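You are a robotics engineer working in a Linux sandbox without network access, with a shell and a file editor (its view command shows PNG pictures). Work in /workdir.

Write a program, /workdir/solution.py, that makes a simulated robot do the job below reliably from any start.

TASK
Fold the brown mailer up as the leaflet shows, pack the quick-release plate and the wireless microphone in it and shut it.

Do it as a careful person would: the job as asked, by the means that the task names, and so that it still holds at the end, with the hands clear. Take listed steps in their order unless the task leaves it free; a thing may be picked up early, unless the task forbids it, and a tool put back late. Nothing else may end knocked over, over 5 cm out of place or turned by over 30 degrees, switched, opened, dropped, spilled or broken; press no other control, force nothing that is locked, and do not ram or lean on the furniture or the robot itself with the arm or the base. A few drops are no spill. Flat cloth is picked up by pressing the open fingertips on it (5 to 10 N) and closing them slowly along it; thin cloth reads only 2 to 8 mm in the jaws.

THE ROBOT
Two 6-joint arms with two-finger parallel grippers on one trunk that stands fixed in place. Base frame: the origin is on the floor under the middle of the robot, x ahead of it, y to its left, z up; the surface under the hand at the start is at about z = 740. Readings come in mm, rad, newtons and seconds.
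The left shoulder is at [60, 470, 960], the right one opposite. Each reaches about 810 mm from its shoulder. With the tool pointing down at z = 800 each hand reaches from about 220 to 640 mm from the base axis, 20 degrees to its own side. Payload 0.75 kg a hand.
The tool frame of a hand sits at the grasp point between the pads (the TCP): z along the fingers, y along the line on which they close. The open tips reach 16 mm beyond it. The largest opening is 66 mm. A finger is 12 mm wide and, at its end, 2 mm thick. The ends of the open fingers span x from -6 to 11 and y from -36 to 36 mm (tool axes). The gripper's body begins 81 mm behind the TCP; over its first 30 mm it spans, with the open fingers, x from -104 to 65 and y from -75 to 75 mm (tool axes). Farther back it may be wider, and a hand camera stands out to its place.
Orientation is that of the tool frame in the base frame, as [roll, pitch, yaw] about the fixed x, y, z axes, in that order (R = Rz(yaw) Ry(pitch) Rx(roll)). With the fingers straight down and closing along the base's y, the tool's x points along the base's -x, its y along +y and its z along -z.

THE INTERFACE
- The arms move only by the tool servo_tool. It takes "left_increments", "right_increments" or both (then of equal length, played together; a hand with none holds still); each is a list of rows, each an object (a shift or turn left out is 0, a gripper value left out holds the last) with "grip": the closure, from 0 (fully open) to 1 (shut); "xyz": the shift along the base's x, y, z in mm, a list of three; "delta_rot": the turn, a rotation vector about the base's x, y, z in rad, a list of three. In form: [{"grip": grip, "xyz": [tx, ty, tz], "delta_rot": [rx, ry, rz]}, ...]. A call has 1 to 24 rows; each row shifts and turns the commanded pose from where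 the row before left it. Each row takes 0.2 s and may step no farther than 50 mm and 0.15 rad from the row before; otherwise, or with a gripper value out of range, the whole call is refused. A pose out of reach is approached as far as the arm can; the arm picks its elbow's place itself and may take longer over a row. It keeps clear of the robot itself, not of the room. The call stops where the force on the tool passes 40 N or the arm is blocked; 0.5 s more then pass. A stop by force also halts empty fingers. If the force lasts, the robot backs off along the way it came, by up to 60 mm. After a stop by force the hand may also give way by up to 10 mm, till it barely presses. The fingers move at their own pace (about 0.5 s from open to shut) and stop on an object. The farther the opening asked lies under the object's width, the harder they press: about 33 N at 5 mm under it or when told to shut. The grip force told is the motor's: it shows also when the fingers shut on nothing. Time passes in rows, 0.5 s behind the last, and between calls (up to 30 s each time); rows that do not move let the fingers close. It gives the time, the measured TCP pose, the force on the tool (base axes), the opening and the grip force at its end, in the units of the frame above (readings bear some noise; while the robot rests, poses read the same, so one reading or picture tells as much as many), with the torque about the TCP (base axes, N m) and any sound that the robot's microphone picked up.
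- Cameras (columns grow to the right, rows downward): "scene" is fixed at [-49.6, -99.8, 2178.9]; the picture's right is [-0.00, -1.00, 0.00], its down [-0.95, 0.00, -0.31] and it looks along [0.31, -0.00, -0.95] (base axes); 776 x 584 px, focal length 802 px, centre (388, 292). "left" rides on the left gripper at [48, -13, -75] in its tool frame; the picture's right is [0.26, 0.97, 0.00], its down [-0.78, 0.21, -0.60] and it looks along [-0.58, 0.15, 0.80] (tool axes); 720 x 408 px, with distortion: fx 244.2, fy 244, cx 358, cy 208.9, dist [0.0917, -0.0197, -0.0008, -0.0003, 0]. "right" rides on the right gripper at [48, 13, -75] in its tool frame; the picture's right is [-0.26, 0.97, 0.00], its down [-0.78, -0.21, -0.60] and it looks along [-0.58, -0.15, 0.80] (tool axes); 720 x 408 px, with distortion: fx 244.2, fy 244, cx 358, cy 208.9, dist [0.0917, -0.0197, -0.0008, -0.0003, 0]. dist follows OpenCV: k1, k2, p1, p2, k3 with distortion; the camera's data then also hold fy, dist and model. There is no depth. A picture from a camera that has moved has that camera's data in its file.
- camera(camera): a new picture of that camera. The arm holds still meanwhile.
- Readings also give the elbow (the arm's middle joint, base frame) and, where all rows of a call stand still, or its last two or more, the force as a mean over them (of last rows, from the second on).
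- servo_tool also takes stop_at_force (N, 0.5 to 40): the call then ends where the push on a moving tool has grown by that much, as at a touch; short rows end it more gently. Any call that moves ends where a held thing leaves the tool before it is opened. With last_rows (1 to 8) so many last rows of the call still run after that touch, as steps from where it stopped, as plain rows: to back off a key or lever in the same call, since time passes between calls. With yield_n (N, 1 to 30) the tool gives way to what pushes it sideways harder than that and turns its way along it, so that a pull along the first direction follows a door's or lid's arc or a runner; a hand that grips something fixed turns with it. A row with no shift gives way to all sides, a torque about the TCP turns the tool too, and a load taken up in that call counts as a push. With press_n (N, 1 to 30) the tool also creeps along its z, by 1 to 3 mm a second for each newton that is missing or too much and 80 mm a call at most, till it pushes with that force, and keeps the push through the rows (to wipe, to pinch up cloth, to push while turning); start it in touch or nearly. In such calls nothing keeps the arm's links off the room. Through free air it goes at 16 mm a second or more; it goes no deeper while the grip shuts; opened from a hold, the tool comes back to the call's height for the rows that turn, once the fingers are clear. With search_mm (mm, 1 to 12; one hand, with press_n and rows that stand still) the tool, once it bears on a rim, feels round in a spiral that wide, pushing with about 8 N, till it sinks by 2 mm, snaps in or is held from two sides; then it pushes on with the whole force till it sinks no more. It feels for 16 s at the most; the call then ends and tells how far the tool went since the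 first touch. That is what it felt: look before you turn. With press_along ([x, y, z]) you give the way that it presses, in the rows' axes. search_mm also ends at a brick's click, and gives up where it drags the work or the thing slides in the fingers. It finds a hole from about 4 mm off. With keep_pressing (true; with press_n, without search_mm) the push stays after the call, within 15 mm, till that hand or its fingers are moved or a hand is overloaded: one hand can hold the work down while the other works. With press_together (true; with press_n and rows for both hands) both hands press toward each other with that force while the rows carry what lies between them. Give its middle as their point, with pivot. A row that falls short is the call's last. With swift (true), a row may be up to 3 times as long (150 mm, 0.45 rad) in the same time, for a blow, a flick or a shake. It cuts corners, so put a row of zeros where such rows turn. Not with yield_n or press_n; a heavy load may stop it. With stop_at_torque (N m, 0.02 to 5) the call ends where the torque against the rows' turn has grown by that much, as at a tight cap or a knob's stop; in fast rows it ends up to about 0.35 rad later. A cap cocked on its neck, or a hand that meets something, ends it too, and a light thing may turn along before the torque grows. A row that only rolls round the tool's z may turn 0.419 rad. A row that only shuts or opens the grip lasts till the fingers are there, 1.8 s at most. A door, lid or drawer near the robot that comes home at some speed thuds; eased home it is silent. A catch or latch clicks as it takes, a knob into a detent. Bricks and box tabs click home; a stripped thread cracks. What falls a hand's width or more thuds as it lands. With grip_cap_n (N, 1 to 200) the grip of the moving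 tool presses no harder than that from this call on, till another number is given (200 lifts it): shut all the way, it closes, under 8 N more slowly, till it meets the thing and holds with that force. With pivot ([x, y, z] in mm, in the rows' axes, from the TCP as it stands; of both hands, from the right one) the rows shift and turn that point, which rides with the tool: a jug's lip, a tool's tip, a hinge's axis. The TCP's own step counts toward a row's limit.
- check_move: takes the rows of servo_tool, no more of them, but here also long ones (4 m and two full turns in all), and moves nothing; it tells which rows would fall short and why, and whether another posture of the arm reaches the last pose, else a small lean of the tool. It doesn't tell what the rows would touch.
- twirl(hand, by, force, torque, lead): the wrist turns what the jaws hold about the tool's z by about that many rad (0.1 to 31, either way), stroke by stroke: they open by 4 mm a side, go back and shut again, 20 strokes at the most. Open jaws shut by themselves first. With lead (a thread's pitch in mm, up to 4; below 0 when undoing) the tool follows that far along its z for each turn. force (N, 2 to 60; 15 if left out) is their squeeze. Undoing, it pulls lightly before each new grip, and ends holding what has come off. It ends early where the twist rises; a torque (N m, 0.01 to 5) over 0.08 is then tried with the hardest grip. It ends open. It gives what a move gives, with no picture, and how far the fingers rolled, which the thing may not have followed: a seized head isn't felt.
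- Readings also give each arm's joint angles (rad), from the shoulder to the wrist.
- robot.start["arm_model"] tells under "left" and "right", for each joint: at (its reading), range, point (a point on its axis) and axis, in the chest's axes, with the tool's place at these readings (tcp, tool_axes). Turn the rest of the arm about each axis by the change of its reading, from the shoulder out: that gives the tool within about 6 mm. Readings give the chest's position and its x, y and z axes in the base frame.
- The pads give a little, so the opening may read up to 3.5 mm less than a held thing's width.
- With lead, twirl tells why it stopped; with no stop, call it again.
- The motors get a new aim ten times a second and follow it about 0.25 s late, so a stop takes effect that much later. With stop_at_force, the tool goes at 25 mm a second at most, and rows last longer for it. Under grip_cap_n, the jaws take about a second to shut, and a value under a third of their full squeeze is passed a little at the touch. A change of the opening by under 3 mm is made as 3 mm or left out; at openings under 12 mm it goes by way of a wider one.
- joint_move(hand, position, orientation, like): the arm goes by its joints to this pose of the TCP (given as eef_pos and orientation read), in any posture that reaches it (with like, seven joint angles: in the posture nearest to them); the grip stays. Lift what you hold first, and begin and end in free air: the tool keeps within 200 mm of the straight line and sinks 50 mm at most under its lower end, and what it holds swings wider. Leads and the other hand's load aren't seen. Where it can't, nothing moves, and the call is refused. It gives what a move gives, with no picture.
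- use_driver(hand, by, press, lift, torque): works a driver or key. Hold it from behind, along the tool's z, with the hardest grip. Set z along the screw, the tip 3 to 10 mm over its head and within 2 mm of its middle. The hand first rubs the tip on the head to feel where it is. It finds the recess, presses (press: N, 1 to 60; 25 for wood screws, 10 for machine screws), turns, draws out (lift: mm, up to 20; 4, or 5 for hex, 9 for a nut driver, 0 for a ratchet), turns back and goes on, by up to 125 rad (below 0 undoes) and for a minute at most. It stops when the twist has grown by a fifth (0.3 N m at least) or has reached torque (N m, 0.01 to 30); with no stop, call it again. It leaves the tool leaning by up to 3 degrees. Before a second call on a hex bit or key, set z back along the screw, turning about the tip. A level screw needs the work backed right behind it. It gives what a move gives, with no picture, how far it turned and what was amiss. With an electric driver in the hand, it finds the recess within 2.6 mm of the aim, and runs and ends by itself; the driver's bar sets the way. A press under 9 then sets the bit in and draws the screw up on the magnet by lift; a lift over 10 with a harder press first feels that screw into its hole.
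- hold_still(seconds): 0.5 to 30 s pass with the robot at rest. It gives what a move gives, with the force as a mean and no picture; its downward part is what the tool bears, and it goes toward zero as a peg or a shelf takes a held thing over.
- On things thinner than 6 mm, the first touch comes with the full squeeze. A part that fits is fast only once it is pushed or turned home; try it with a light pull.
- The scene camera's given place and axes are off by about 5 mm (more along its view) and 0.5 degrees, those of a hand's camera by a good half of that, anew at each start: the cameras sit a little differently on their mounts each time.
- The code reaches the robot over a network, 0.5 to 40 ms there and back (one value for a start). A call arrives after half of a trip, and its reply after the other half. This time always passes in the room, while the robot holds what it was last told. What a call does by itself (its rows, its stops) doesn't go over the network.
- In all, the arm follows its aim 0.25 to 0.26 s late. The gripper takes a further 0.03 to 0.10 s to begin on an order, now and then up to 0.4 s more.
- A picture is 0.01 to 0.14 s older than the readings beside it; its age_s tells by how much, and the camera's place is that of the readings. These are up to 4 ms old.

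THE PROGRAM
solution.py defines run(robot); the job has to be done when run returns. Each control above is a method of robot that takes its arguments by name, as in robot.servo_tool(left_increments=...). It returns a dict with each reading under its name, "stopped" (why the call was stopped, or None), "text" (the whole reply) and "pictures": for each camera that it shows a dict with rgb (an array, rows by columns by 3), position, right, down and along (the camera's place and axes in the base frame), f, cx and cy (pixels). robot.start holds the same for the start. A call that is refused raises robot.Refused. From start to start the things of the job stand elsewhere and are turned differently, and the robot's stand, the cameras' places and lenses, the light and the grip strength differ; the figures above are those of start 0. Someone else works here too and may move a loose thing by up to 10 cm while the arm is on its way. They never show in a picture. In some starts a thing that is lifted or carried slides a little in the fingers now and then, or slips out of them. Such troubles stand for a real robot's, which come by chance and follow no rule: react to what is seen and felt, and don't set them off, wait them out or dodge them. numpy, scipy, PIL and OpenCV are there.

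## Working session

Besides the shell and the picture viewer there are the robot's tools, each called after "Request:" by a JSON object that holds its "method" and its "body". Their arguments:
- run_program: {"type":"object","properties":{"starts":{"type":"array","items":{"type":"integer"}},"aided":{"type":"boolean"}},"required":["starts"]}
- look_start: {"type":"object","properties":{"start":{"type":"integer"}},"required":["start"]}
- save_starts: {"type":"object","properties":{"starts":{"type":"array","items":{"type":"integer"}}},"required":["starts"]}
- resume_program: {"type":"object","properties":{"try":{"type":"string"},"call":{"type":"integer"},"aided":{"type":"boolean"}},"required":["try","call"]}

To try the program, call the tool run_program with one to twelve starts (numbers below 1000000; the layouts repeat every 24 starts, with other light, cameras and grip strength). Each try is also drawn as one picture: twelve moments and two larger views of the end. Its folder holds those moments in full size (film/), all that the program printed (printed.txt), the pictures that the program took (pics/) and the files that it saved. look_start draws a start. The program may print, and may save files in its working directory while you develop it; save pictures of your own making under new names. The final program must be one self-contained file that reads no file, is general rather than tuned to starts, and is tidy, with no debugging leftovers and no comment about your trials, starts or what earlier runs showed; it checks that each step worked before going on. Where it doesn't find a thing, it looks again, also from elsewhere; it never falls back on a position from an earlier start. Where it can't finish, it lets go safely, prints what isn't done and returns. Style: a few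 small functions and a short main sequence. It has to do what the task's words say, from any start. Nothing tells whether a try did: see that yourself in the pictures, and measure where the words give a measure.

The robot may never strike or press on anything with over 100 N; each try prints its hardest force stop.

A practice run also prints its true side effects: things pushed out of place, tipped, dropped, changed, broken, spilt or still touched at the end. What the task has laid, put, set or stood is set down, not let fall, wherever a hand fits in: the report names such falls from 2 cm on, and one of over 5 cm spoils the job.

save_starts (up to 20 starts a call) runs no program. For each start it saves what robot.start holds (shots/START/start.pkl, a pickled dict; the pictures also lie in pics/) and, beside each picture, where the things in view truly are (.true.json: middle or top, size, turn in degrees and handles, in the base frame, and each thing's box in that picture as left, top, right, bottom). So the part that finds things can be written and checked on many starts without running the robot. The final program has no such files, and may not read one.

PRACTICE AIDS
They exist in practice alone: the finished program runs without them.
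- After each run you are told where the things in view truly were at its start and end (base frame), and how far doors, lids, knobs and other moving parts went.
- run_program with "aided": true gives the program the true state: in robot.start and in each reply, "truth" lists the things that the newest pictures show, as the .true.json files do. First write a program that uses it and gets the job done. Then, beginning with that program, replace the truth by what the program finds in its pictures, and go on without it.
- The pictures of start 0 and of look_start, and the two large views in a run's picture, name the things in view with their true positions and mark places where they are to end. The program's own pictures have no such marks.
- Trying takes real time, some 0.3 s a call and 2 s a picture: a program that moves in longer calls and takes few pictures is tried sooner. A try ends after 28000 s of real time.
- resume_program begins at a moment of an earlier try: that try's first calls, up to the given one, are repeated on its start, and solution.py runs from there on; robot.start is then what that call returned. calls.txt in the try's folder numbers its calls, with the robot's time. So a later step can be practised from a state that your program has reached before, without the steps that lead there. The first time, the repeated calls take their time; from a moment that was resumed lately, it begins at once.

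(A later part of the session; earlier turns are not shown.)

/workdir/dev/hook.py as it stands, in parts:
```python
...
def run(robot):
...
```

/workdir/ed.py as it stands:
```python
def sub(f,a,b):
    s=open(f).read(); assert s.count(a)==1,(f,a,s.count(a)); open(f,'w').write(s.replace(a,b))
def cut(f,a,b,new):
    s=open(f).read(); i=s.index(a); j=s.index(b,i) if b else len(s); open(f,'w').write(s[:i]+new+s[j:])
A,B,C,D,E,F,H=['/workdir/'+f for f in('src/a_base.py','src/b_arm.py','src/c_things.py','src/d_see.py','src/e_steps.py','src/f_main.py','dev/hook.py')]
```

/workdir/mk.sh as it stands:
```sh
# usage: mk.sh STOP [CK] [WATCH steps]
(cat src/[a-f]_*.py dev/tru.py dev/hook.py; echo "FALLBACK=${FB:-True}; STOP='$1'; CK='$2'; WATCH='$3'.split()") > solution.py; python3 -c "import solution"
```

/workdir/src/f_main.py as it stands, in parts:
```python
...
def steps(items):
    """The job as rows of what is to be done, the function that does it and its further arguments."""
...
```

```bash
cd /workdir
FB=False sh mk.sh ""
```

```text
(no output)
```

Request:
{"method": "run_program", "body": {"starts": [57,61,68,48,49,50,51,54,55,56,58,59], "aided": true}}

```text
start 57: the program crashed; ended at 0 s after 0 calls; force stops 0; side effects: none; picture: runs/070_start57/film.png
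truly, at the start (base frame, mm): brown mailer middle [364.0, -14.0, 741.0], turned -54.0 degrees; quick-release plate middle [484.0, 354.0, 748.0], turned -145.0 degrees; brown mailer inside top [367.0, -12.0, 743.0], turned -54.0 degrees; wireless microphone middle [557.0, -251.0, 749.0], turned -14.0 degrees; brown mailer left back ear middle [367.0, 139.0, 741.0], turned to 0.0 degrees (shut 90.0, open 0.0); brown mailer left lid wing middle [450.0, 183.0, 741.0], turned to 0.0 degrees (shut 90.0, open 0.0); brown mailer left wall top middle [268.0, 120.0, 741.0], turned to 0.0 degrees (shut 90.0, open 0.0); brown mailer left inner wall middle [248.0, 148.0, 741.0], turned to 0.0 degrees (shut 90.0, open 0.0); brown mailer left outer wall middle [288.0, 91.0, 741.0], turned to 0.0 degrees (shut 90.0, open 0.0); brown mailer back wall middle [439.0, 40.0, 741.0], turned to -0.0 degrees (shut 90.0, open 0.0); brown mailer lid middle [514.0, 93.0, 741.0], turned to -0.0 degrees (shut 90.0, open 0.0); brown mailer left front ear middle [218.0, 32.0, 741.0], turned to -0.0 degrees (shut 90.0, open 0.0); brown mailer tuck flap middle [585.0, 144.0, 741.0], turned to -0.0 degrees (shut 90.0, open 0.0); brown mailer front wall middle [288.0, -68.0, 741.0], turned to 0.0 degrees (shut 90.0, open 0.0); brown mailer right lid wing middle [579.0, 4.0, 741.0], turned to 0.0 degrees (shut 90.0, open 0.0); brown mailer right back ear middle [509.0, -60.0, 741.0], turned to 0.0 degrees (shut 90.0, open 0.0)
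truly, at the end (base frame, mm): brown mailer middle [364.0, -14.0, 741.0], turned -54.0 degrees; quick-release plate middle [484.0, 354.0, 748.0], turned -145.0 degrees; brown mailer inside top [367.0, -12.0, 743.0], turned -54.0 degrees; wireless microphone middle [557.0, -251.0, 749.0], turned -14.0 degrees; brown mailer left back ear middle [367.0, 139.0, 741.0], turned to 0.0 degrees (shut 90.0, open 0.0); brown mailer left lid wing middle [450.0, 183.0, 741.0], turned to 0.0 degrees (shut 90.0, open 0.0); brown mailer left wall top middle [268.0, 120.0, 741.0], turned to 0.0 degrees (shut 90.0, open 0.0); brown mailer left inner wall middle [248.0, 148.0, 741.0], turned to 0.0 degrees (shut 90.0, open 0.0); brown mailer left outer wall middle [288.0, 91.0, 741.0], turned to 0.0 degrees (shut 90.0, open 0.0); brown mailer back wall middle [439.0, 40.0, 741.0], turned to -0.0 degrees (shut 90.0, open 0.0); brown mailer lid middle [514.0, 93.0, 741.0], turned to -0.0 degrees (shut 90.0, open 0.0); brown mailer left front ear middle [218.0, 32.0, 741.0], turned to -0.0 degrees (shut 90.0, open 0.0); brown mailer tuck flap middle [585.0, 144.0, 741.0], turned to -0.0 degrees (shut 90.0, open 0.0); brown mailer front wall middle [288.0, -68.0, 741.0], turned to 0.0 degrees (shut 90.0, open 0.0); brown mailer right lid wing middle [579.0, 4.0, 741.0], turned to 0.0 degrees (shut 90.0, open 0.0); brown mailer right back ear middle [509.0, -60.0, 741.0], turned to 0.0 degrees (shut 90.0, open 0.0)
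truly, parts that move: brown mailer left back ear turns from 90 (shut) to 0 (open) degrees: 0 at the start, 0 to 0 on the way, 0 at the end; brown mailer left lid wing turns from 90 (shut) to 0 (open) degrees: 0 at the start, 0 to 0 on the way, 0 at the end; brown mailer left wall top turns from 90 (shut) to 0 (open) degrees: 0 at the start, 0 to 0 on the way, 0 at the end; brown mailer left inner wall turns from 90 (shut) to 0 (open) degrees: 0 at the start, 0 to 0 on the way, 0 at the end; brown mailer left outer wall turns from 90 (shut) to 0 (open) degrees: 0 at the start, 0 to 0 on the way, 0 at the end; brown mailer back wall turns from 90 (shut) to 0 (open) degrees: -0 at the start, -0 to -0 on the way, -0 at the end; brown mailer lid turns from 90 (shut) to 0 (open) degrees: -0 at the start, -0 to -0 on the way, -0 at the end; brown mailer left front ear turns from 90 (shut) to 0 (open) degrees: -0 at the start, -0 to -0 on the way, -0 at the end
Traceback (most recent call last):
  File "solution.py", line 1493, in run
    ST['step']=name; log('#',name,'call',spy.n,'t',spy.t)
                     ~~~^^^^^^^^^^^^^^^^^^^^^^^^^^^^^^^^^
  File "solution.py", line 1401, in log
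    def log(*a): print(*a,file=LOG,flush=True)
                 ~~~~~^^^^^^^^^^^^^^^^^^^^^^^^
TypeError: print() got an unexpected keyword argument 'file'

start 61: the program crashed; ended at 0 s after 0 calls; force stops 0; side effects: none; picture: runs/070_start61/film.png
truly, at the start (base frame, mm): brown mailer middle [287.0, -17.0, 741.0], turned -85.0 degrees; quick-release plate middle [507.0, 217.0, 748.0], turned 1.0 degrees; brown mailer inside top [291.0, -17.0, 743.0], turned -85.0 degrees; wireless microphone middle [451.0, -298.0, 749.0], turned 132.0 degrees; brown mailer right inner wall middle [305.0, -215.0, 741.0], turned to 0.0 degrees (shut 90.0, open 0.0); brown mailer right wall top middle [302.0, -181.0, 741.0], turned to 0.0 degrees (shut 90.0, open 0.0); brown mailer right back ear middle [389.0, -131.0, 741.0], turned to 0.0 degrees (shut 90.0, open 0.0); brown mailer right outer wall middle [298.0, -146.0, 741.0], turned to 0.0 degrees (shut 90.0, open 0.0); brown mailer left back ear middle [367.0, 113.0, 741.0], turned to 0.0 degrees (shut 90.0, open 0.0); brown mailer left outer wall middle [275.0, 113.0, 741.0], turned to 0.0 degrees (shut 90.0, open 0.0); brown mailer left wall top middle [272.0, 147.0, 741.0], turned to 0.0 degrees (shut 90.0, open 0.0); brown mailer left inner wall middle [269.0, 181.0, 741.0], turned to 0.0 degrees (shut 90.0, open 0.0); brown mailer right lid wing middle [481.0, -110.0, 741.0], turned to 0.0 degrees (shut 90.0, open 0.0); brown mailer left lid wing middle [461.0, 110.0, 741.0], turned to 0.0 degrees (shut 90.0, open 0.0); brown mailer left front ear middle [184.0, 97.0, 741.0], turned to -0.0 degrees (shut 90.0, open 0.0); brown mailer back wall middle [380.0, -9.0, 741.0], turned to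 -0.0 degrees (shut 90.0, open 0.0)
truly, at the end (base frame, mm): brown mailer middle [287.0, -17.0, 741.0], turned -85.0 degrees; quick-release plate middle [507.0, 217.0, 748.0], turned 1.0 degrees; brown mailer inside top [291.0, -17.0, 743.0], turned -85.0 degrees; wireless microphone middle [451.0, -298.0, 749.0], turned 132.0 degrees; brown mailer right inner wall middle [305.0, -215.0, 741.0], turned to 0.0 degrees (shut 90.0, open 0.0); brown mailer right wall top middle [302.0, -181.0, 741.0], turned to 0.0 degrees (shut 90.0, open 0.0); brown mailer right back ear middle [389.0, -131.0, 741.0], turned to 0.0 degrees (shut 90.0, open 0.0); brown mailer right outer wall middle [298.0, -146.0, 741.0], turned to 0.0 degrees (shut 90.0, open 0.0); brown mailer left back ear middle [367.0, 113.0, 741.0], turned to 0.0 degrees (shut 90.0, open 0.0); brown mailer left outer wall middle [275.0, 113.0, 741.0], turned to 0.0 degrees (shut 90.0, open 0.0); brown mailer left wall top middle [272.0, 147.0, 741.0], turned to 0.0 degrees (shut 90.0, open 0.0); brown mailer left inner wall middle [269.0, 181.0, 741.0], turned to 0.0 degrees (shut 90.0, open 0.0); brown mailer right lid wing middle [481.0, -110.0, 741.0], turned to 0.0 degrees (shut 90.0, open 0.0); brown mailer left lid wing middle [461.0, 110.0, 741.0], turned to 0.0 degrees (shut 90.0, open 0.0); brown mailer left front ear middle [184.0, 97.0, 741.0], turned to -0.0 degrees (shut 90.0, open 0.0); brown mailer back wall middle [380.0, -9.0, 741.0], turned to -0.0 degrees (shut 90.0, open 0.0)
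truly, parts that move: brown mailer right inner wall turns from 90 (shut) to 0 (open) degrees: 0 at the start, 0 to 0 on the way, 0 at the end; brown mailer right wall top turns from 90 (shut) to 0 (open) degrees: 0 at the start, 0 to 0 on the way, 0 at the end; brown mailer right back ear turns from 90 (shut) to 0 (open) degrees: 0 at the start, 0 to 0 on the way, 0 at the end; brown mailer right outer wall turns from 90 (shut) to 0 (open) degrees: 0 at the start, 0 to 0 on the way, 0 at the end; brown mailer left back ear turns from 90 (shut) to 0 (open) degrees: 0 at the start, 0 to 0 on the way, 0 at the end; brown mailer left outer wall turns from 90 (shut) to 0 (open) degrees: 0 at the start, 0 to 0 on the way, 0 at the end; brown mailer left wall top turns from 90 (shut) to 0 (open) degrees: 0 at the start, 0 to 0 on the way, 0 at the end; brown mailer left inner wall turns from 90 (shut) to 0 (open) degrees: 0 at the start, 0 to 0 on the way, 0 at the end
Traceback (most recent call last):
  File "solution.py", line 1493, in run
    ST['step']=name; log('#',name,'call',spy.n,'t',spy.t)
                     ~~~^^^^^^^^^^^^^^^^^^^^^^^^^^^^^^^^^
  File "solution.py", line 1401, in log
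    def log(*a): print(*a,file=LOG,flush=True)
                 ~~~~~^^^^^^^^^^^^^^^^^^^^^^^^
TypeError: print() got an unexpected keyword argument 'file'

start 68: the program crashed; ended at 0 s after 0 calls; force stops 0; side effects: none; picture: runs/070_start68/film.png
truly, at the start (base frame, mm): brown mailer middle [373.0, -49.0, 741.0], turned 161.0 degrees; quick-release plate middle [310.0, 246.0, 748.0], turned -78.0 degrees; brown mailer inside top [371.0, -53.0, 743.0], turned 161.0 degrees; wireless microphone middle [484.0, -358.0, 749.0], turned 75.0 degrees; brown mailer right front ear middle [287.0, 77.0, 741.0], turned to -0.0 degrees (shut 90.0, open 0.0); brown mailer front wall middle [403.0, 38.0, 741.0], turned to 0.0 degrees (shut 90.0, open 0.0); brown mailer lid middle [313.0, -224.0, 741.0], turned to -0.0 degrees (shut 90.0, open 0.0); brown mailer back wall middle [342.0, -137.0, 741.0], turned to -0.0 degrees (shut 90.0, open 0.0); brown mailer left lid wing middle [417.0, -261.0, 741.0], turned to 0.0 degrees (shut 90.0, open 0.0); brown mailer left back ear middle [459.0, -176.0, 741.0], turned to 0.0 degrees (shut 90.0, open 0.0); brown mailer right outer wall middle [250.0, -7.0, 741.0], turned to 0.0 degrees (shut 90.0, open 0.0); brown mailer right wall top middle [217.0, 4.0, 741.0], turned to 0.0 degrees (shut 90.0, open 0.0); brown mailer tuck flap middle [284.0, -307.0, 741.0], turned to -0.0 degrees (shut 90.0, open 0.0); brown mailer right inner wall middle [184.0, 15.0, 741.0], turned to 0.0 degrees (shut 90.0, open 0.0); brown mailer right lid wing middle [208.0, -189.0, 741.0], turned to 0.0 degrees (shut 90.0, open 0.0); brown mailer left outer wall middle [496.0, -91.0, 741.0], turned to 0.0 degrees (shut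 90.0, open 0.0)
truly, at the end (base frame, mm): brown mailer middle [373.0, -49.0, 741.0], turned 161.0 degrees; quick-release plate middle [310.0, 246.0, 748.0], turned -78.0 degrees; brown mailer inside top [371.0, -53.0, 743.0], turned 161.0 degrees; wireless microphone middle [484.0, -358.0, 749.0], turned 75.0 degrees; brown mailer right front ear middle [287.0, 77.0, 741.0], turned to -0.0 degrees (shut 90.0, open 0.0); brown mailer front wall middle [403.0, 38.0, 741.0], turned to 0.0 degrees (shut 90.0, open 0.0); brown mailer lid middle [313.0, -224.0, 741.0], turned to -0.0 degrees (shut 90.0, open 0.0); brown mailer back wall middle [342.0, -137.0, 741.0], turned to -0.0 degrees (shut 90.0, open 0.0); brown mailer left lid wing middle [417.0, -261.0, 741.0], turned to 0.0 degrees (shut 90.0, open 0.0); brown mailer left back ear middle [459.0, -176.0, 741.0], turned to 0.0 degrees (shut 90.0, open 0.0); brown mailer right outer wall middle [250.0, -7.0, 741.0], turned to 0.0 degrees (shut 90.0, open 0.0); brown mailer right wall top middle [217.0, 4.0, 741.0], turned to 0.0 degrees (shut 90.0, open 0.0); brown mailer tuck flap middle [284.0, -307.0, 741.0], turned to -0.0 degrees (shut 90.0, open 0.0); brown mailer right inner wall middle [184.0, 15.0, 741.0], turned to 0.0 degrees (shut 90.0, open 0.0); brown mailer right lid wing middle [208.0, -189.0, 741.0], turned to 0.0 degrees (shut 90.0, open 0.0); brown mailer left outer wall middle [496.0, -91.0, 741.0], turned to 0.0 degrees (shut 90.0, open 0.0)
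truly, parts that move: brown mailer right front ear turns from 90 (shut) to 0 (open) degrees: -0 at the start, -0 to -0 on the way, -0 at the end; brown mailer front wall turns from 90 (shut) to 0 (open) degrees: 0 at the start, 0 to 0 on the way, 0 at the end; brown mailer lid turns from 90 (shut) to 0 (open) degrees: -0 at the start, -0 to -0 on the way, -0 at the end; brown mailer back wall turns from 90 (shut) to 0 (open) degrees: -0 at the start, -0 to -0 on the way, -0 at the end; brown mailer left lid wing turns from 90 (shut) to 0 (open) degrees: 0 at the start, 0 to 0 on the way, 0 at the end; brown mailer left back ear turns from 90 (shut) to 0 (open) degrees: 0 at the start, 0 to 0 on the way, 0 at the end; brown mailer right outer wall turns from 90 (shut) to 0 (open) degrees: 0 at the start, 0 to 0 on the way, 0 at the end; brown mailer right wall top turns from 90 (shut) to 0 (open) degrees: 0 at the start, 0 to 0 on the way, 0 at the end
Traceback (most recent call last):
  File "solution.py", line 1493, in run
    ST['step']=name; log('#',name,'call',spy.n,'t',spy.t)
                     ~~~^^^^^^^^^^^^^^^^^^^^^^^^^^^^^^^^^
  File "solution.py", line 1401, in log
    def log(*a): print(*a,file=LOG,flush=True)
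                 ~~~~~^^^^^^^^^^^^^^^^^^^^^^^^
TypeError: print() got an unexpected keyword argument 'file'

start 48: the program crashed; ended at 0 s after 0 calls; force stops 0; side effects: none; picture: runs/070_start48/film.png
truly, at the start (base frame, mm): brown mailer middle [332.0, -108.0, 741.0], turned -110.0 degrees; quick-release plate middle [480.0, 315.0, 748.0], turned 138.0 degrees; brown mailer inside top [336.0, -109.0, 743.0], turned -110.0 degrees; wireless microphone middle [400.0, -347.0, 749.0], turned 119.0 degrees; brown mailer left wall top middle [390.0, 47.0, 741.0], turned to 0.0 degrees (shut 90.0, open 0.0); brown mailer left outer wall middle [378.0, 14.0, 741.0], turned to 0.0 degrees (shut 90.0, open 0.0); brown mailer left inner wall middle [402.0, 79.0, 741.0], turned to 0.0 degrees (shut 90.0, open 0.0); brown mailer left front ear middle [289.0, 39.0, 741.0], turned to -0.0 degrees (shut 90.0, open 0.0); brown mailer left back ear middle [461.0, -25.0, 741.0], turned to 0.0 degrees (shut 90.0, open 0.0); brown mailer right back ear middle [376.0, -254.0, 741.0], turned to 0.0 degrees (shut 90.0, open 0.0); brown mailer right outer wall middle [287.0, -230.0, 741.0], turned to 0.0 degrees (shut 90.0, open 0.0); brown mailer right wall top middle [275.0, -262.0, 741.0], turned to 0.0 degrees (shut 90.0, open 0.0); brown mailer front wall middle [245.0, -76.0, 741.0], turned to 0.0 degrees (shut 90.0, open 0.0); brown mailer back wall middle [420.0, -140.0, 741.0], turned to -0.0 degrees (shut 90.0, open 0.0); brown mailer right inner wall middle [263.0, -295.0, 741.0], turned to 0.0 degrees (shut 90.0, open 0.0); brown mailer right lid wing middle [468.0, -276.0, 741.0], turned to 0.0 degrees (shut 90.0, open 0.0)
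truly, at the end (base frame, mm): brown mailer middle [332.0, -108.0, 741.0], turned -110.0 degrees; quick-release plate middle [480.0, 315.0, 748.0], turned 138.0 degrees; brown mailer inside top [336.0, -109.0, 743.0], turned -110.0 degrees; wireless microphone middle [400.0, -347.0, 749.0], turned 119.0 degrees; brown mailer left wall top middle [390.0, 47.0, 741.0], turned to 0.0 degrees (shut 90.0, open 0.0); brown mailer left outer wall middle [378.0, 14.0, 741.0], turned to 0.0 degrees (shut 90.0, open 0.0); brown mailer left inner wall middle [402.0, 79.0, 741.0], turned to 0.0 degrees (shut 90.0, open 0.0); brown mailer left front ear middle [289.0, 39.0, 741.0], turned to -0.0 degrees (shut 90.0, open 0.0); brown mailer left back ear middle [461.0, -25.0, 741.0], turned to 0.0 degrees (shut 90.0, open 0.0); brown mailer right back ear middle [376.0, -254.0, 741.0], turned to 0.0 degrees (shut 90.0, open 0.0); brown mailer right outer wall middle [287.0, -230.0, 741.0], turned to 0.0 degrees (shut 90.0, open 0.0); brown mailer right wall top middle [275.0, -262.0, 741.0], turned to 0.0 degrees (shut 90.0, open 0.0); brown mailer front wall middle [245.0, -76.0, 741.0], turned to 0.0 degrees (shut 90.0, open 0.0); brown mailer back wall middle [420.0, -140.0, 741.0], turned to -0.0 degrees (shut 90.0, open 0.0); brown mailer right inner wall middle [263.0, -295.0, 741.0], turned to 0.0 degrees (shut 90.0, open 0.0); brown mailer right lid wing middle [468.0, -276.0, 741.0], turned to 0.0 degrees (shut 90.0, open 0.0)
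truly, parts that move: brown mailer left wall top turns from 90 (shut) to 0 (open) degrees: 0 at the start, 0 to 0 on the way, 0 at the end; brown mailer left outer wall turns from 90 (shut) to 0 (open) degrees: 0 at the start, 0 to 0 on the way, 0 at the end; brown mailer left inner wall turns from 90 (shut) to 0 (open) degrees: 0 at the start, 0 to 0 on the way, 0 at the end; brown mailer left front ear turns from 90 (shut) to 0 (open) degrees: -0 at the start, -0 to -0 on the way, -0 at the end; brown mailer left back ear turns from 90 (shut) to 0 (open) degrees: 0 at the start, 0 to 0 on the way, 0 at the end; brown mailer right back ear turns from 90 (shut) to 0 (open) degrees: 0 at the start, 0 to 0 on the way, 0 at the end; brown mailer right outer wall turns from 90 (shut) to 0 (open) degrees: 0 at the start, 0 to 0 on the way, 0 at the end; brown mailer right wall top turns from 90 (shut) to 0 (open) degrees: 0 at the start, 0 to 0 on the way, 0 at the end
Traceback (most recent call last):
  File "solution.py", line 1493, in run
    ST['step']=name; log('#',name,'call',spy.n,'t',spy.t)
                     ~~~^^^^^^^^^^^^^^^^^^^^^^^^^^^^^^^^^
  File "solution.py", line 1401, in log
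    def log(*a): print(*a,file=LOG,flush=True)
                 ~~~~~^^^^^^^^^^^^^^^^^^^^^^^^
TypeError: print() got an unexpected keyword argument 'file'

start 49: the program crashed; ended at 0 s after 0 calls; force stops 0; side effects: none; picture: runs/070_start49/film.png
truly, at the start (base frame, mm): brown mailer middle [294.0, -19.0, 741.0], turned -104.0 degrees; quick-release plate middle [388.0, 267.0, 748.0], turned -168.0 degrees; brown mailer inside top [298.0, -20.0, 743.0], turned -104.0 degrees; wireless microphone middle [448.0, -438.0, 749.0], turned 165.0 degrees; brown mailer left outer wall middle [325.0, 107.0, 741.0], turned to 0.0 degrees (shut 90.0, open 0.0); brown mailer left wall top middle [333.0, 141.0, 741.0], turned to 0.0 degrees (shut 90.0, open 0.0); brown mailer left back ear middle [412.0, 78.0, 741.0], turned to 0.0 degrees (shut 90.0, open 0.0); brown mailer left inner wall middle [341.0, 174.0, 741.0], turned to 0.0 degrees (shut 90.0, open 0.0); brown mailer left front ear middle [234.0, 121.0, 741.0], turned to -0.0 degrees (shut 90.0, open 0.0); brown mailer back wall middle [385.0, -41.0, 741.0], turned to -0.0 degrees (shut 90.0, open 0.0); brown mailer front wall middle [204.0, 2.0, 741.0], turned to 0.0 degrees (shut 90.0, open 0.0); brown mailer left lid wing middle [500.0, 44.0, 741.0], turned to 0.0 degrees (shut 90.0, open 0.0); brown mailer lid middle [473.0, -63.0, 741.0], turned to -0.0 degrees (shut 90.0, open 0.0); brown mailer right outer wall middle [264.0, -146.0, 741.0], turned to 0.0 degrees (shut 90.0, open 0.0); brown mailer right wall top middle [255.0, -180.0, 741.0], turned to 0.0 degrees (shut 90.0, open 0.0); brown mailer right back ear middle [354.0, -160.0, 741.0], turned to 0.0 degrees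 (shut 90.0, open 0.0)
truly, at the end (base frame, mm): brown mailer middle [294.0, -19.0, 741.0], turned -104.0 degrees; quick-release plate middle [388.0, 267.0, 748.0], turned -168.0 degrees; brown mailer inside top [298.0, -20.0, 743.0], turned -104.0 degrees; wireless microphone middle [448.0, -438.0, 749.0], turned 165.0 degrees; brown mailer left outer wall middle [325.0, 107.0, 741.0], turned to 0.0 degrees (shut 90.0, open 0.0); brown mailer left wall top middle [333.0, 141.0, 741.0], turned to 0.0 degrees (shut 90.0, open 0.0); brown mailer left back ear middle [412.0, 78.0, 741.0], turned to 0.0 degrees (shut 90.0, open 0.0); brown mailer left inner wall middle [341.0, 174.0, 741.0], turned to 0.0 degrees (shut 90.0, open 0.0); brown mailer left front ear middle [234.0, 121.0, 741.0], turned to -0.0 degrees (shut 90.0, open 0.0); brown mailer back wall middle [385.0, -41.0, 741.0], turned to -0.0 degrees (shut 90.0, open 0.0); brown mailer front wall middle [204.0, 2.0, 741.0], turned to 0.0 degrees (shut 90.0, open 0.0); brown mailer left lid wing middle [500.0, 44.0, 741.0], turned to 0.0 degrees (shut 90.0, open 0.0); brown mailer lid middle [473.0, -63.0, 741.0], turned to -0.0 degrees (shut 90.0, open 0.0); brown mailer right outer wall middle [264.0, -146.0, 741.0], turned to 0.0 degrees (shut 90.0, open 0.0); brown mailer right wall top middle [255.0, -180.0, 741.0], turned to 0.0 degrees (shut 90.0, open 0.0); brown mailer right back ear middle [354.0, -160.0, 741.0], turned to 0.0 degrees (shut 90.0, open 0.0)
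truly, parts that move: brown mailer left outer wall turns from 90 (shut) to 0 (open) degrees: 0 at the start, 0 to 0 on the way, 0 at the end; brown mailer left wall top turns from 90 (shut) to 0 (open) degrees: 0 at the start, 0 to 0 on the way, 0 at the end; brown mailer left back ear turns from 90 (shut) to 0 (open) degrees: 0 at the start, 0 to 0 on the way, 0 at the end; brown mailer left inner wall turns from 90 (shut) to 0 (open) degrees: 0 at the start, 0 to 0 on the way, 0 at the end; brown mailer left front ear turns from 90 (shut) to 0 (open) degrees: -0 at the start, -0 to -0 on the way, -0 at the end; brown mailer back wall turns from 90 (shut) to 0 (open) degrees: -0 at the start, -0 to -0 on the way, -0 at the end; brown mailer front wall turns from 90 (shut) to 0 (open) degrees: 0 at the start, 0 to 0 on the way, 0 at the end; brown mailer left lid wing turns from 90 (shut) to 0 (open) degrees: 0 at the start, 0 to 0 on the way, 0 at the end
Traceback (most recent call last):
  File "solution.py", line 1493, in run
    ST['step']=name; log('#',name,'call',spy.n,'t',spy.t)
                     ~~~^^^^^^^^^^^^^^^^^^^^^^^^^^^^^^^^^
  File "solution.py", line 1401, in log
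    def log(*a): print(*a,file=LOG,flush=True)
                 ~~~~~^^^^^^^^^^^^^^^^^^^^^^^^
TypeError: print() got an unexpected keyword argument 'file'

start 50: the program crashed; ended at 0 s after 0 calls; force stops 0; side effects: none; picture: runs/070_start50/film.png
truly, at the start (base frame, mm): brown mailer middle [321.0, -17.0, 741.0], turned -107.0 degrees; quick-release plate middle [441.0, 317.0, 748.0], turned -82.0 degrees; brown mailer inside top [325.0, -18.0, 743.0], turned -107.0 degrees; wireless microphone middle [457.0, -281.0, 749.0], turned 89.0 degrees; brown mailer right outer wall middle [282.0, -141.0, 741.0], turned to 0.0 degrees (shut 90.0, open 0.0); brown mailer right wall top middle [272.0, -174.0, 741.0], turned to 0.0 degrees (shut 90.0, open 0.0); brown mailer right back ear middle [372.0, -161.0, 741.0], turned to 0.0 degrees (shut 90.0, open 0.0); brown mailer right inner wall middle [261.0, -207.0, 741.0], turned to 0.0 degrees (shut 90.0, open 0.0); brown mailer left front ear middle [271.0, 128.0, 741.0], turned to -0.0 degrees (shut 90.0, open 0.0); brown mailer left outer wall middle [360.0, 107.0, 741.0], turned to 0.0 degrees (shut 90.0, open 0.0); brown mailer right front ear middle [197.0, -106.0, 741.0], turned to -0.0 degrees (shut 90.0, open 0.0); brown mailer left wall top middle [371.0, 141.0, 741.0], turned to 0.0 degrees (shut 90.0, open 0.0); brown mailer front wall middle [233.0, 11.0, 741.0], turned to 0.0 degrees (shut 90.0, open 0.0); brown mailer left inner wall middle [381.0, 173.0, 741.0], turned to 0.0 degrees (shut 90.0, open 0.0); brown mailer right lid wing middle [465.0, -178.0, 741.0], turned to 0.0 degrees (shut 90.0, open 0.0); brown mailer back wall middle [410.0, -45.0, 741.0], turned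 to -0.0 degrees (shut 90.0, open 0.0)
truly, at the end (base frame, mm): brown mailer middle [321.0, -17.0, 741.0], turned -107.0 degrees; quick-release plate middle [441.0, 317.0, 748.0], turned -82.0 degrees; brown mailer inside top [325.0, -18.0, 743.0], turned -107.0 degrees; wireless microphone middle [457.0, -281.0, 749.0], turned 89.0 degrees; brown mailer right outer wall middle [282.0, -141.0, 741.0], turned to 0.0 degrees (shut 90.0, open 0.0); brown mailer right wall top middle [272.0, -174.0, 741.0], turned to 0.0 degrees (shut 90.0, open 0.0); brown mailer right back ear middle [372.0, -161.0, 741.0], turned to 0.0 degrees (shut 90.0, open 0.0); brown mailer right inner wall middle [261.0, -207.0, 741.0], turned to 0.0 degrees (shut 90.0, open 0.0); brown mailer left front ear middle [271.0, 128.0, 741.0], turned to -0.0 degrees (shut 90.0, open 0.0); brown mailer left outer wall middle [360.0, 107.0, 741.0], turned to 0.0 degrees (shut 90.0, open 0.0); brown mailer right front ear middle [197.0, -106.0, 741.0], turned to -0.0 degrees (shut 90.0, open 0.0); brown mailer left wall top middle [371.0, 141.0, 741.0], turned to 0.0 degrees (shut 90.0, open 0.0); brown mailer front wall middle [233.0, 11.0, 741.0], turned to 0.0 degrees (shut 90.0, open 0.0); brown mailer left inner wall middle [381.0, 173.0, 741.0], turned to 0.0 degrees (shut 90.0, open 0.0); brown mailer right lid wing middle [465.0, -178.0, 741.0], turned to 0.0 degrees (shut 90.0, open 0.0); brown mailer back wall middle [410.0, -45.0, 741.0], turned to -0.0 degrees (shut 90.0, open 0.0)
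truly, parts that move: brown mailer right outer wall turns from 90 (shut) to 0 (open) degrees: 0 at the start, 0 to 0 on the way, 0 at the end; brown mailer right wall top turns from 90 (shut) to 0 (open) degrees: 0 at the start, 0 to 0 on the way, 0 at the end; brown mailer right back ear turns from 90 (shut) to 0 (open) degrees: 0 at the start, 0 to 0 on the way, 0 at the end; brown mailer right inner wall turns from 90 (shut) to 0 (open) degrees: 0 at the start, 0 to 0 on the way, 0 at the end; brown mailer left front ear turns from 90 (shut) to 0 (open) degrees: -0 at the start, -0 to -0 on the way, -0 at the end; brown mailer left outer wall turns from 90 (shut) to 0 (open) degrees: 0 at the start, 0 to 0 on the way, 0 at the end; brown mailer right front ear turns from 90 (shut) to 0 (open) degrees: -0 at the start, -0 to -0 on the way, -0 at the end; brown mailer left wall top turns from 90 (shut) to 0 (open) degrees: 0 at the start, 0 to 0 on the way, 0 at the end
Traceback (most recent call last):
  File "solution.py", line 1493, in run
    ST['step']=name; log('#',name,'call',spy.n,'t',spy.t)
                     ~~~^^^^^^^^^^^^^^^^^^^^^^^^^^^^^^^^^
  File "solution.py", line 1401, in log
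    def log(*a): print(*a,file=LOG,flush=True)
                 ~~~~~^^^^^^^^^^^^^^^^^^^^^^^^
TypeError: print() got an unexpected keyword argument 'file'

start 51: the program crashed; ended at 0 s after 0 calls; force stops 0; side effects: none; picture: runs/070_start51/film.png
truly, at the start (base frame, mm): brown mailer middle [323.0, -104.0, 741.0], turned -87.0 degrees; quick-release plate middle [510.0, 250.0, 748.0], turned -156.0 degrees; brown mailer inside top [327.0, -104.0, 743.0], turned -87.0 degrees; wireless microphone middle [474.0, -288.0, 749.0], turned -93.0 degrees; brown mailer right back ear middle [421.0, -221.0, 741.0], turned to 0.0 degrees (shut 90.0, open 0.0); brown mailer right outer wall middle [330.0, -234.0, 741.0], turned to 0.0 degrees (shut 90.0, open 0.0); brown mailer right wall top middle [331.0, -268.0, 741.0], turned to 0.0 degrees (shut 90.0, open 0.0); brown mailer right inner wall middle [333.0, -303.0, 741.0], turned to 0.0 degrees (shut 90.0, open 0.0); brown mailer right lid wing middle [514.0, -204.0, 741.0], turned to 0.0 degrees (shut 90.0, open 0.0); brown mailer back wall middle [416.0, -99.0, 741.0], turned to -0.0 degrees (shut 90.0, open 0.0); brown mailer right front ear middle [238.0, -231.0, 741.0], turned to -0.0 degrees (shut 90.0, open 0.0); brown mailer lid middle [507.0, -94.0, 741.0], turned to -0.0 degrees (shut 90.0, open 0.0); brown mailer left wall top middle [314.0, 61.0, 741.0], turned to 0.0 degrees (shut 90.0, open 0.0); brown mailer left inner wall middle [312.0, 95.0, 741.0], turned to 0.0 degrees (shut 90.0, open 0.0); brown mailer front wall middle [230.0, -109.0, 741.0], turned to 0.0 degrees (shut 90.0, open 0.0); brown mailer left outer wall middle [316.0, 26.0, 741.0], turned to 0.0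 degrees (shut 90.0, open 0.0)
truly, at the end (base frame, mm): brown mailer middle [323.0, -104.0, 741.0], turned -87.0 degrees; quick-release plate middle [510.0, 250.0, 748.0], turned -156.0 degrees; brown mailer inside top [327.0, -104.0, 743.0], turned -87.0 degrees; wireless microphone middle [474.0, -288.0, 749.0], turned -93.0 degrees; brown mailer right back ear middle [421.0, -221.0, 741.0], turned to 0.0 degrees (shut 90.0, open 0.0); brown mailer right outer wall middle [330.0, -234.0, 741.0], turned to 0.0 degrees (shut 90.0, open 0.0); brown mailer right wall top middle [331.0, -268.0, 741.0], turned to 0.0 degrees (shut 90.0, open 0.0); brown mailer right inner wall middle [333.0, -303.0, 741.0], turned to 0.0 degrees (shut 90.0, open 0.0); brown mailer right lid wing middle [514.0, -204.0, 741.0], turned to 0.0 degrees (shut 90.0, open 0.0); brown mailer back wall middle [416.0, -99.0, 741.0], turned to -0.0 degrees (shut 90.0, open 0.0); brown mailer right front ear middle [238.0, -231.0, 741.0], turned to -0.0 degrees (shut 90.0, open 0.0); brown mailer lid middle [507.0, -94.0, 741.0], turned to -0.0 degrees (shut 90.0, open 0.0); brown mailer left wall top middle [314.0, 61.0, 741.0], turned to 0.0 degrees (shut 90.0, open 0.0); brown mailer left inner wall middle [312.0, 95.0, 741.0], turned to 0.0 degrees (shut 90.0, open 0.0); brown mailer front wall middle [230.0, -109.0, 741.0], turned to 0.0 degrees (shut 90.0, open 0.0); brown mailer left outer wall middle [316.0, 26.0, 741.0], turned to 0.0 degrees (shut 90.0, open 0.0)
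truly, parts that move: brown mailer right back ear turns from 90 (shut) to 0 (open) degrees: 0 at the start, 0 to 0 on the way, 0 at the end; brown mailer right outer wall turns from 90 (shut) to 0 (open) degrees: 0 at the start, 0 to 0 on the way, 0 at the end; brown mailer right wall top turns from 90 (shut) to 0 (open) degrees: 0 at the start, 0 to 0 on the way, 0 at the end; brown mailer right inner wall turns from 90 (shut) to 0 (open) degrees: 0 at the start, 0 to 0 on the way, 0 at the end; brown mailer right lid wing turns from 90 (shut) to 0 (open) degrees: 0 at the start, 0 to 0 on the way, 0 at the end; brown mailer back wall turns from 90 (shut) to 0 (open) degrees: -0 at the start, -0 to -0 on the way, -0 at the end; brown mailer right front ear turns from 90 (shut) to 0 (open) degrees: -0 at the start, -0 to -0 on the way, -0 at the end; brown mailer lid turns from 90 (shut) to 0 (open) degrees: -0 at the start, -0 to -0 on the way, -0 at the end
Traceback (most recent call last):
  File "solution.py", line 1493, in run
    ST['step']=name; log('#',name,'call',spy.n,'t',spy.t)
                     ~~~^^^^^^^^^^^^^^^^^^^^^^^^^^^^^^^^^
  File "solution.py", line 1401, in log
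    def log(*a): print(*a,file=LOG,flush=True)
                 ~~~~~^^^^^^^^^^^^^^^^^^^^^^^^
TypeError: print() got an unexpected keyword argument 'file'

start 54: the program crashed; ended at 0 s after 0 calls; force stops 0; side effects: none; picture: runs/070_start54/film.png
truly, at the start (base frame, mm): brown mailer middle [397.0, 168.0, 741.0], turned -79.0 degrees; quick-release plate middle [612.0, 410.0, 748.0], turned 121.0 degrees; brown mailer inside top [401.0, 169.0, 743.0], turned -79.0 degrees; wireless microphone middle [491.0, -298.0, 749.0], turned 47.0 degrees; brown mailer left back ear middle [464.0, 306.0, 741.0], turned to 0.0 degrees (shut 90.0, open 0.0); brown mailer left outer wall middle [372.0, 296.0, 741.0], turned to 0.0 degrees (shut 90.0, open 0.0); brown mailer left wall top middle [365.0, 330.0, 741.0], turned to 0.0 degrees (shut 90.0, open 0.0); brown mailer left inner wall middle [359.0, 364.0, 741.0], turned to 0.0 degrees (shut 90.0, open 0.0); brown mailer left lid wing middle [558.0, 313.0, 741.0], turned to 0.0 degrees (shut 90.0, open 0.0); brown mailer back wall middle [489.0, 186.0, 741.0], turned to -0.0 degrees (shut 90.0, open 0.0); brown mailer left front ear middle [284.0, 271.0, 741.0], turned to -0.0 degrees (shut 90.0, open 0.0); brown mailer right front ear middle [331.0, 30.0, 741.0], turned to -0.0 degrees (shut 90.0, open 0.0); brown mailer right inner wall middle [436.0, -27.0, 741.0], turned to 0.0 degrees (shut 90.0, open 0.0); brown mailer right wall top middle [429.0, 7.0, 741.0], turned to 0.0 degrees (shut 90.0, open 0.0); brown mailer lid middle [578.0, 204.0, 741.0], turned to -0.0 degrees (shut 90.0, open 0.0); brown mailer right outer wall middle [423.0, 41.0, 741.0], turned to 0.0 degrees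 (shut 90.0, open 0.0)
truly, at the end (base frame, mm): brown mailer middle [397.0, 168.0, 741.0], turned -79.0 degrees; quick-release plate middle [612.0, 410.0, 748.0], turned 121.0 degrees; brown mailer inside top [401.0, 169.0, 743.0], turned -79.0 degrees; wireless microphone middle [491.0, -298.0, 749.0], turned 47.0 degrees; brown mailer left back ear middle [464.0, 306.0, 741.0], turned to 0.0 degrees (shut 90.0, open 0.0); brown mailer left outer wall middle [372.0, 296.0, 741.0], turned to 0.0 degrees (shut 90.0, open 0.0); brown mailer left wall top middle [365.0, 330.0, 741.0], turned to 0.0 degrees (shut 90.0, open 0.0); brown mailer left inner wall middle [359.0, 364.0, 741.0], turned to 0.0 degrees (shut 90.0, open 0.0); brown mailer left lid wing middle [558.0, 313.0, 741.0], turned to 0.0 degrees (shut 90.0, open 0.0); brown mailer back wall middle [489.0, 186.0, 741.0], turned to -0.0 degrees (shut 90.0, open 0.0); brown mailer left front ear middle [284.0, 271.0, 741.0], turned to -0.0 degrees (shut 90.0, open 0.0); brown mailer right front ear middle [331.0, 30.0, 741.0], turned to -0.0 degrees (shut 90.0, open 0.0); brown mailer right inner wall middle [436.0, -27.0, 741.0], turned to 0.0 degrees (shut 90.0, open 0.0); brown mailer right wall top middle [429.0, 7.0, 741.0], turned to 0.0 degrees (shut 90.0, open 0.0); brown mailer lid middle [578.0, 204.0, 741.0], turned to -0.0 degrees (shut 90.0, open 0.0); brown mailer right outer wall middle [423.0, 41.0, 741.0], turned to 0.0 degrees (shut 90.0, open 0.0)
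truly, parts that move: brown mailer left back ear turns from 90 (shut) to 0 (open) degrees: 0 at the start, 0 to 0 on the way, 0 at the end; brown mailer left outer wall turns from 90 (shut) to 0 (open) degrees: 0 at the start, 0 to 0 on the way, 0 at the end; brown mailer left wall top turns from 90 (shut) to 0 (open) degrees: 0 at the start, 0 to 0 on the way, 0 at the end; brown mailer left inner wall turns from 90 (shut) to 0 (open) degrees: 0 at the start, 0 to 0 on the way, 0 at the end; brown mailer left lid wing turns from 90 (shut) to 0 (open) degrees: 0 at the start, 0 to 0 on the way, 0 at the end; brown mailer back wall turns from 90 (shut) to 0 (open) degrees: -0 at the start, -0 to -0 on the way, -0 at the end; brown mailer left front ear turns from 90 (shut) to 0 (open) degrees: -0 at the start, -0 to -0 on the way, -0 at the end; brown mailer right front ear turns from 90 (shut) to 0 (open) degrees: -0 at the start, -0 to -0 on the way, -0 at the end
Traceback (most recent call last):
  File "solution.py", line 1493, in run
    ST['step']=name; log('#',name,'call',spy.n,'t',spy.t)
                     ~~~^^^^^^^^^^^^^^^^^^^^^^^^^^^^^^^^^
  File "solution.py", line 1401, in log
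    def log(*a): print(*a,file=LOG,flush=True)
                 ~~~~~^^^^^^^^^^^^^^^^^^^^^^^^
TypeError: print() got an unexpected keyword argument 'file'

start 55: the program crashed; ended at 0 s after 0 calls; force stops 0; side effects: none; picture: runs/070_start55/film.png
truly, at the start (base frame, mm): brown mailer middle [300.0, -25.0, 741.0], turned -102.0 degrees; quick-release plate middle [489.0, 365.0, 748.0], turned -31.0 degrees; brown mailer inside top [304.0, -25.0, 743.0], turned -102.0 degrees; wireless microphone middle [382.0, -278.0, 749.0], turned 32.0 degrees; brown mailer left inner wall middle [342.0, 170.0, 741.0], turned to 0.0 degrees (shut 90.0, open 0.0); brown mailer left wall top middle [335.0, 137.0, 741.0], turned to 0.0 degrees (shut 90.0, open 0.0); brown mailer left outer wall middle [327.0, 103.0, 741.0], turned to 0.0 degrees (shut 90.0, open 0.0); brown mailer left back ear middle [415.0, 76.0, 741.0], turned to 0.0 degrees (shut 90.0, open 0.0); brown mailer right outer wall middle [272.0, -152.0, 741.0], turned to 0.0 degrees (shut 90.0, open 0.0); brown mailer right back ear middle [363.0, -164.0, 741.0], turned to 0.0 degrees (shut 90.0, open 0.0); brown mailer right wall top middle [265.0, -186.0, 741.0], turned to 0.0 degrees (shut 90.0, open 0.0); brown mailer left front ear middle [236.0, 115.0, 741.0], turned to -0.0 degrees (shut 90.0, open 0.0); brown mailer right inner wall middle [258.0, -219.0, 741.0], turned to 0.0 degrees (shut 90.0, open 0.0); brown mailer back wall middle [391.0, -44.0, 741.0], turned to -0.0 degrees (shut 90.0, open 0.0); brown mailer right front ear middle [184.0, -125.0, 741.0], turned to -0.0 degrees (shut 90.0, open 0.0); brown mailer right lid wing middle [458.0, -172.0, 741.0],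 turned to 0.0 degrees (shut 90.0, open 0.0)
truly, at the end (base frame, mm): brown mailer middle [300.0, -25.0, 741.0], turned -102.0 degrees; quick-release plate middle [489.0, 365.0, 748.0], turned -31.0 degrees; brown mailer inside top [304.0, -25.0, 743.0], turned -102.0 degrees; wireless microphone middle [382.0, -278.0, 749.0], turned 32.0 degrees; brown mailer left inner wall middle [342.0, 170.0, 741.0], turned to 0.0 degrees (shut 90.0, open 0.0); brown mailer left wall top middle [335.0, 137.0, 741.0], turned to 0.0 degrees (shut 90.0, open 0.0); brown mailer left outer wall middle [327.0, 103.0, 741.0], turned to 0.0 degrees (shut 90.0, open 0.0); brown mailer left back ear middle [415.0, 76.0, 741.0], turned to 0.0 degrees (shut 90.0, open 0.0); brown mailer right outer wall middle [272.0, -152.0, 741.0], turned to 0.0 degrees (shut 90.0, open 0.0); brown mailer right back ear middle [363.0, -164.0, 741.0], turned to 0.0 degrees (shut 90.0, open 0.0); brown mailer right wall top middle [265.0, -186.0, 741.0], turned to 0.0 degrees (shut 90.0, open 0.0); brown mailer left front ear middle [236.0, 115.0, 741.0], turned to -0.0 degrees (shut 90.0, open 0.0); brown mailer right inner wall middle [258.0, -219.0, 741.0], turned to 0.0 degrees (shut 90.0, open 0.0); brown mailer back wall middle [391.0, -44.0, 741.0], turned to -0.0 degrees (shut 90.0, open 0.0); brown mailer right front ear middle [184.0, -125.0, 741.0], turned to -0.0 degrees (shut 90.0, open 0.0); brown mailer right lid wing middle [458.0, -172.0, 741.0], turned to 0.0 degrees (shut 90.0, open 0.0)
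truly, parts that move: brown mailer left inner wall turns from 90 (shut) to 0 (open) degrees: 0 at the start, 0 to 0 on the way, 0 at the end; brown mailer left wall top turns from 90 (shut) to 0 (open) degrees: 0 at the start, 0 to 0 on the way, 0 at the end; brown mailer left outer wall turns from 90 (shut) to 0 (open) degrees: 0 at the start, 0 to 0 on the way, 0 at the end; brown mailer left back ear turns from 90 (shut) to 0 (open) degrees: 0 at the start, 0 to 0 on the way, 0 at the end; brown mailer right outer wall turns from 90 (shut) to 0 (open) degrees: 0 at the start, 0 to 0 on the way, 0 at the end; brown mailer right back ear turns from 90 (shut) to 0 (open) degrees: 0 at the start, 0 to 0 on the way, 0 at the end; brown mailer right wall top turns from 90 (shut) to 0 (open) degrees: 0 at the start, 0 to 0 on the way, 0 at the end; brown mailer left front ear turns from 90 (shut) to 0 (open) degrees: -0 at the start, -0 to -0 on the way, -0 at the end
Traceback (most recent call last):
  File "solution.py", line 1493, in run
    ST['step']=name; log('#',name,'call',spy.n,'t',spy.t)
                     ~~~^^^^^^^^^^^^^^^^^^^^^^^^^^^^^^^^^
  File "solution.py", line 1401, in log
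    def log(*a): print(*a,file=LOG,flush=True)
                 ~~~~~^^^^^^^^^^^^^^^^^^^^^^^^
TypeError: print() got an unexpected keyword argument 'file'

start 56: the program crashed; ended at 0 s after 0 calls; force stops 0; side effects: none; picture: runs/070_start56/film.png
truly, at the start (base frame, mm): brown mailer middle [442.0, -37.0, 741.0], turned 134.0 degrees; quick-release plate middle [502.0, 281.0, 748.0], turned 161.0 degrees; brown mailer inside top [440.0, -40.0, 743.0], turned 134.0 degrees; wireless microphone middle [451.0, -497.0, 749.0], turned -141.0 degrees; brown mailer right outer wall middle [352.0, 57.0, 741.0], turned to 0.0 degrees (shut 90.0, open 0.0); brown mailer right wall top middle [328.0, 82.0, 741.0], turned to 0.0 degrees (shut 90.0, open 0.0); brown mailer right inner wall middle [304.0, 106.0, 741.0], turned to 0.0 degrees (shut 90.0, open 0.0); brown mailer right front ear middle [423.0, 115.0, 741.0], turned to -0.0 degrees (shut 90.0, open 0.0); brown mailer right back ear middle [291.0, -13.0, 741.0], turned to 0.0 degrees (shut 90.0, open 0.0); brown mailer lid middle [310.0, -165.0, 741.0], turned to -0.0 degrees (shut 90.0, open 0.0); brown mailer front wall middle [509.0, 28.0, 741.0], turned to 0.0 degrees (shut 90.0, open 0.0); brown mailer back wall middle [375.0, -102.0, 741.0], turned to -0.0 degrees (shut 90.0, open 0.0); brown mailer tuck flap middle [247.0, -226.0, 741.0], turned to -0.0 degrees (shut 90.0, open 0.0); brown mailer left lid wing middle [386.0, -245.0, 741.0], turned to 0.0 degrees (shut 90.0, open 0.0); brown mailer right lid wing middle [232.0, -87.0, 741.0], turned to 0.0 degrees (shut 90.0, open 0.0); brown mailer left back ear middle [462.0, -189.0, 741.0], turned to 0.0 degrees (shut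 90.0, open 0.0)
truly, at the end (base frame, mm): brown mailer middle [442.0, -37.0, 741.0], turned 134.0 degrees; quick-release plate middle [502.0, 281.0, 748.0], turned 161.0 degrees; brown mailer inside top [440.0, -40.0, 743.0], turned 134.0 degrees; wireless microphone middle [451.0, -497.0, 749.0], turned -141.0 degrees; brown mailer right outer wall middle [352.0, 57.0, 741.0], turned to 0.0 degrees (shut 90.0, open 0.0); brown mailer right wall top middle [328.0, 82.0, 741.0], turned to 0.0 degrees (shut 90.0, open 0.0); brown mailer right inner wall middle [304.0, 106.0, 741.0], turned to 0.0 degrees (shut 90.0, open 0.0); brown mailer right front ear middle [423.0, 115.0, 741.0], turned to -0.0 degrees (shut 90.0, open 0.0); brown mailer right back ear middle [291.0, -13.0, 741.0], turned to 0.0 degrees (shut 90.0, open 0.0); brown mailer lid middle [310.0, -165.0, 741.0], turned to -0.0 degrees (shut 90.0, open 0.0); brown mailer front wall middle [509.0, 28.0, 741.0], turned to 0.0 degrees (shut 90.0, open 0.0); brown mailer back wall middle [375.0, -102.0, 741.0], turned to -0.0 degrees (shut 90.0, open 0.0); brown mailer tuck flap middle [247.0, -226.0, 741.0], turned to -0.0 degrees (shut 90.0, open 0.0); brown mailer left lid wing middle [386.0, -245.0, 741.0], turned to 0.0 degrees (shut 90.0, open 0.0); brown mailer right lid wing middle [232.0, -87.0, 741.0], turned to 0.0 degrees (shut 90.0, open 0.0); brown mailer left back ear middle [462.0, -189.0, 741.0], turned to 0.0 degrees (shut 90.0, open 0.0)
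truly, parts that move: brown mailer right outer wall turns from 90 (shut) to 0 (open) degrees: 0 at the start, 0 to 0 on the way, 0 at the end; brown mailer right wall top turns from 90 (shut) to 0 (open) degrees: 0 at the start, 0 to 0 on the way, 0 at the end; brown mailer right inner wall turns from 90 (shut) to 0 (open) degrees: 0 at the start, 0 to 0 on the way, 0 at the end; brown mailer right front ear turns from 90 (shut) to 0 (open) degrees: -0 at the start, -0 to -0 on the way, -0 at the end; brown mailer right back ear turns from 90 (shut) to 0 (open) degrees: 0 at the start, 0 to 0 on the way, 0 at the end; brown mailer lid turns from 90 (shut) to 0 (open) degrees: -0 at the start, -0 to -0 on the way, -0 at the end; brown mailer front wall turns from 90 (shut) to 0 (open) degrees: 0 at the start, 0 to 0 on the way, 0 at the end; brown mailer back wall turns from 90 (shut) to 0 (open) degrees: -0 at the start, -0 to -0 on the way, -0 at the end
Traceback (most recent call last):
  File "solution.py", line 1493, in run
    ST['step']=name; log('#',name,'call',spy.n,'t',spy.t)
                     ~~~^^^^^^^^^^^^^^^^^^^^^^^^^^^^^^^^^
  File "solution.py", line 1401, in log
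    def log(*a): print(*a,file=LOG,flush=True)
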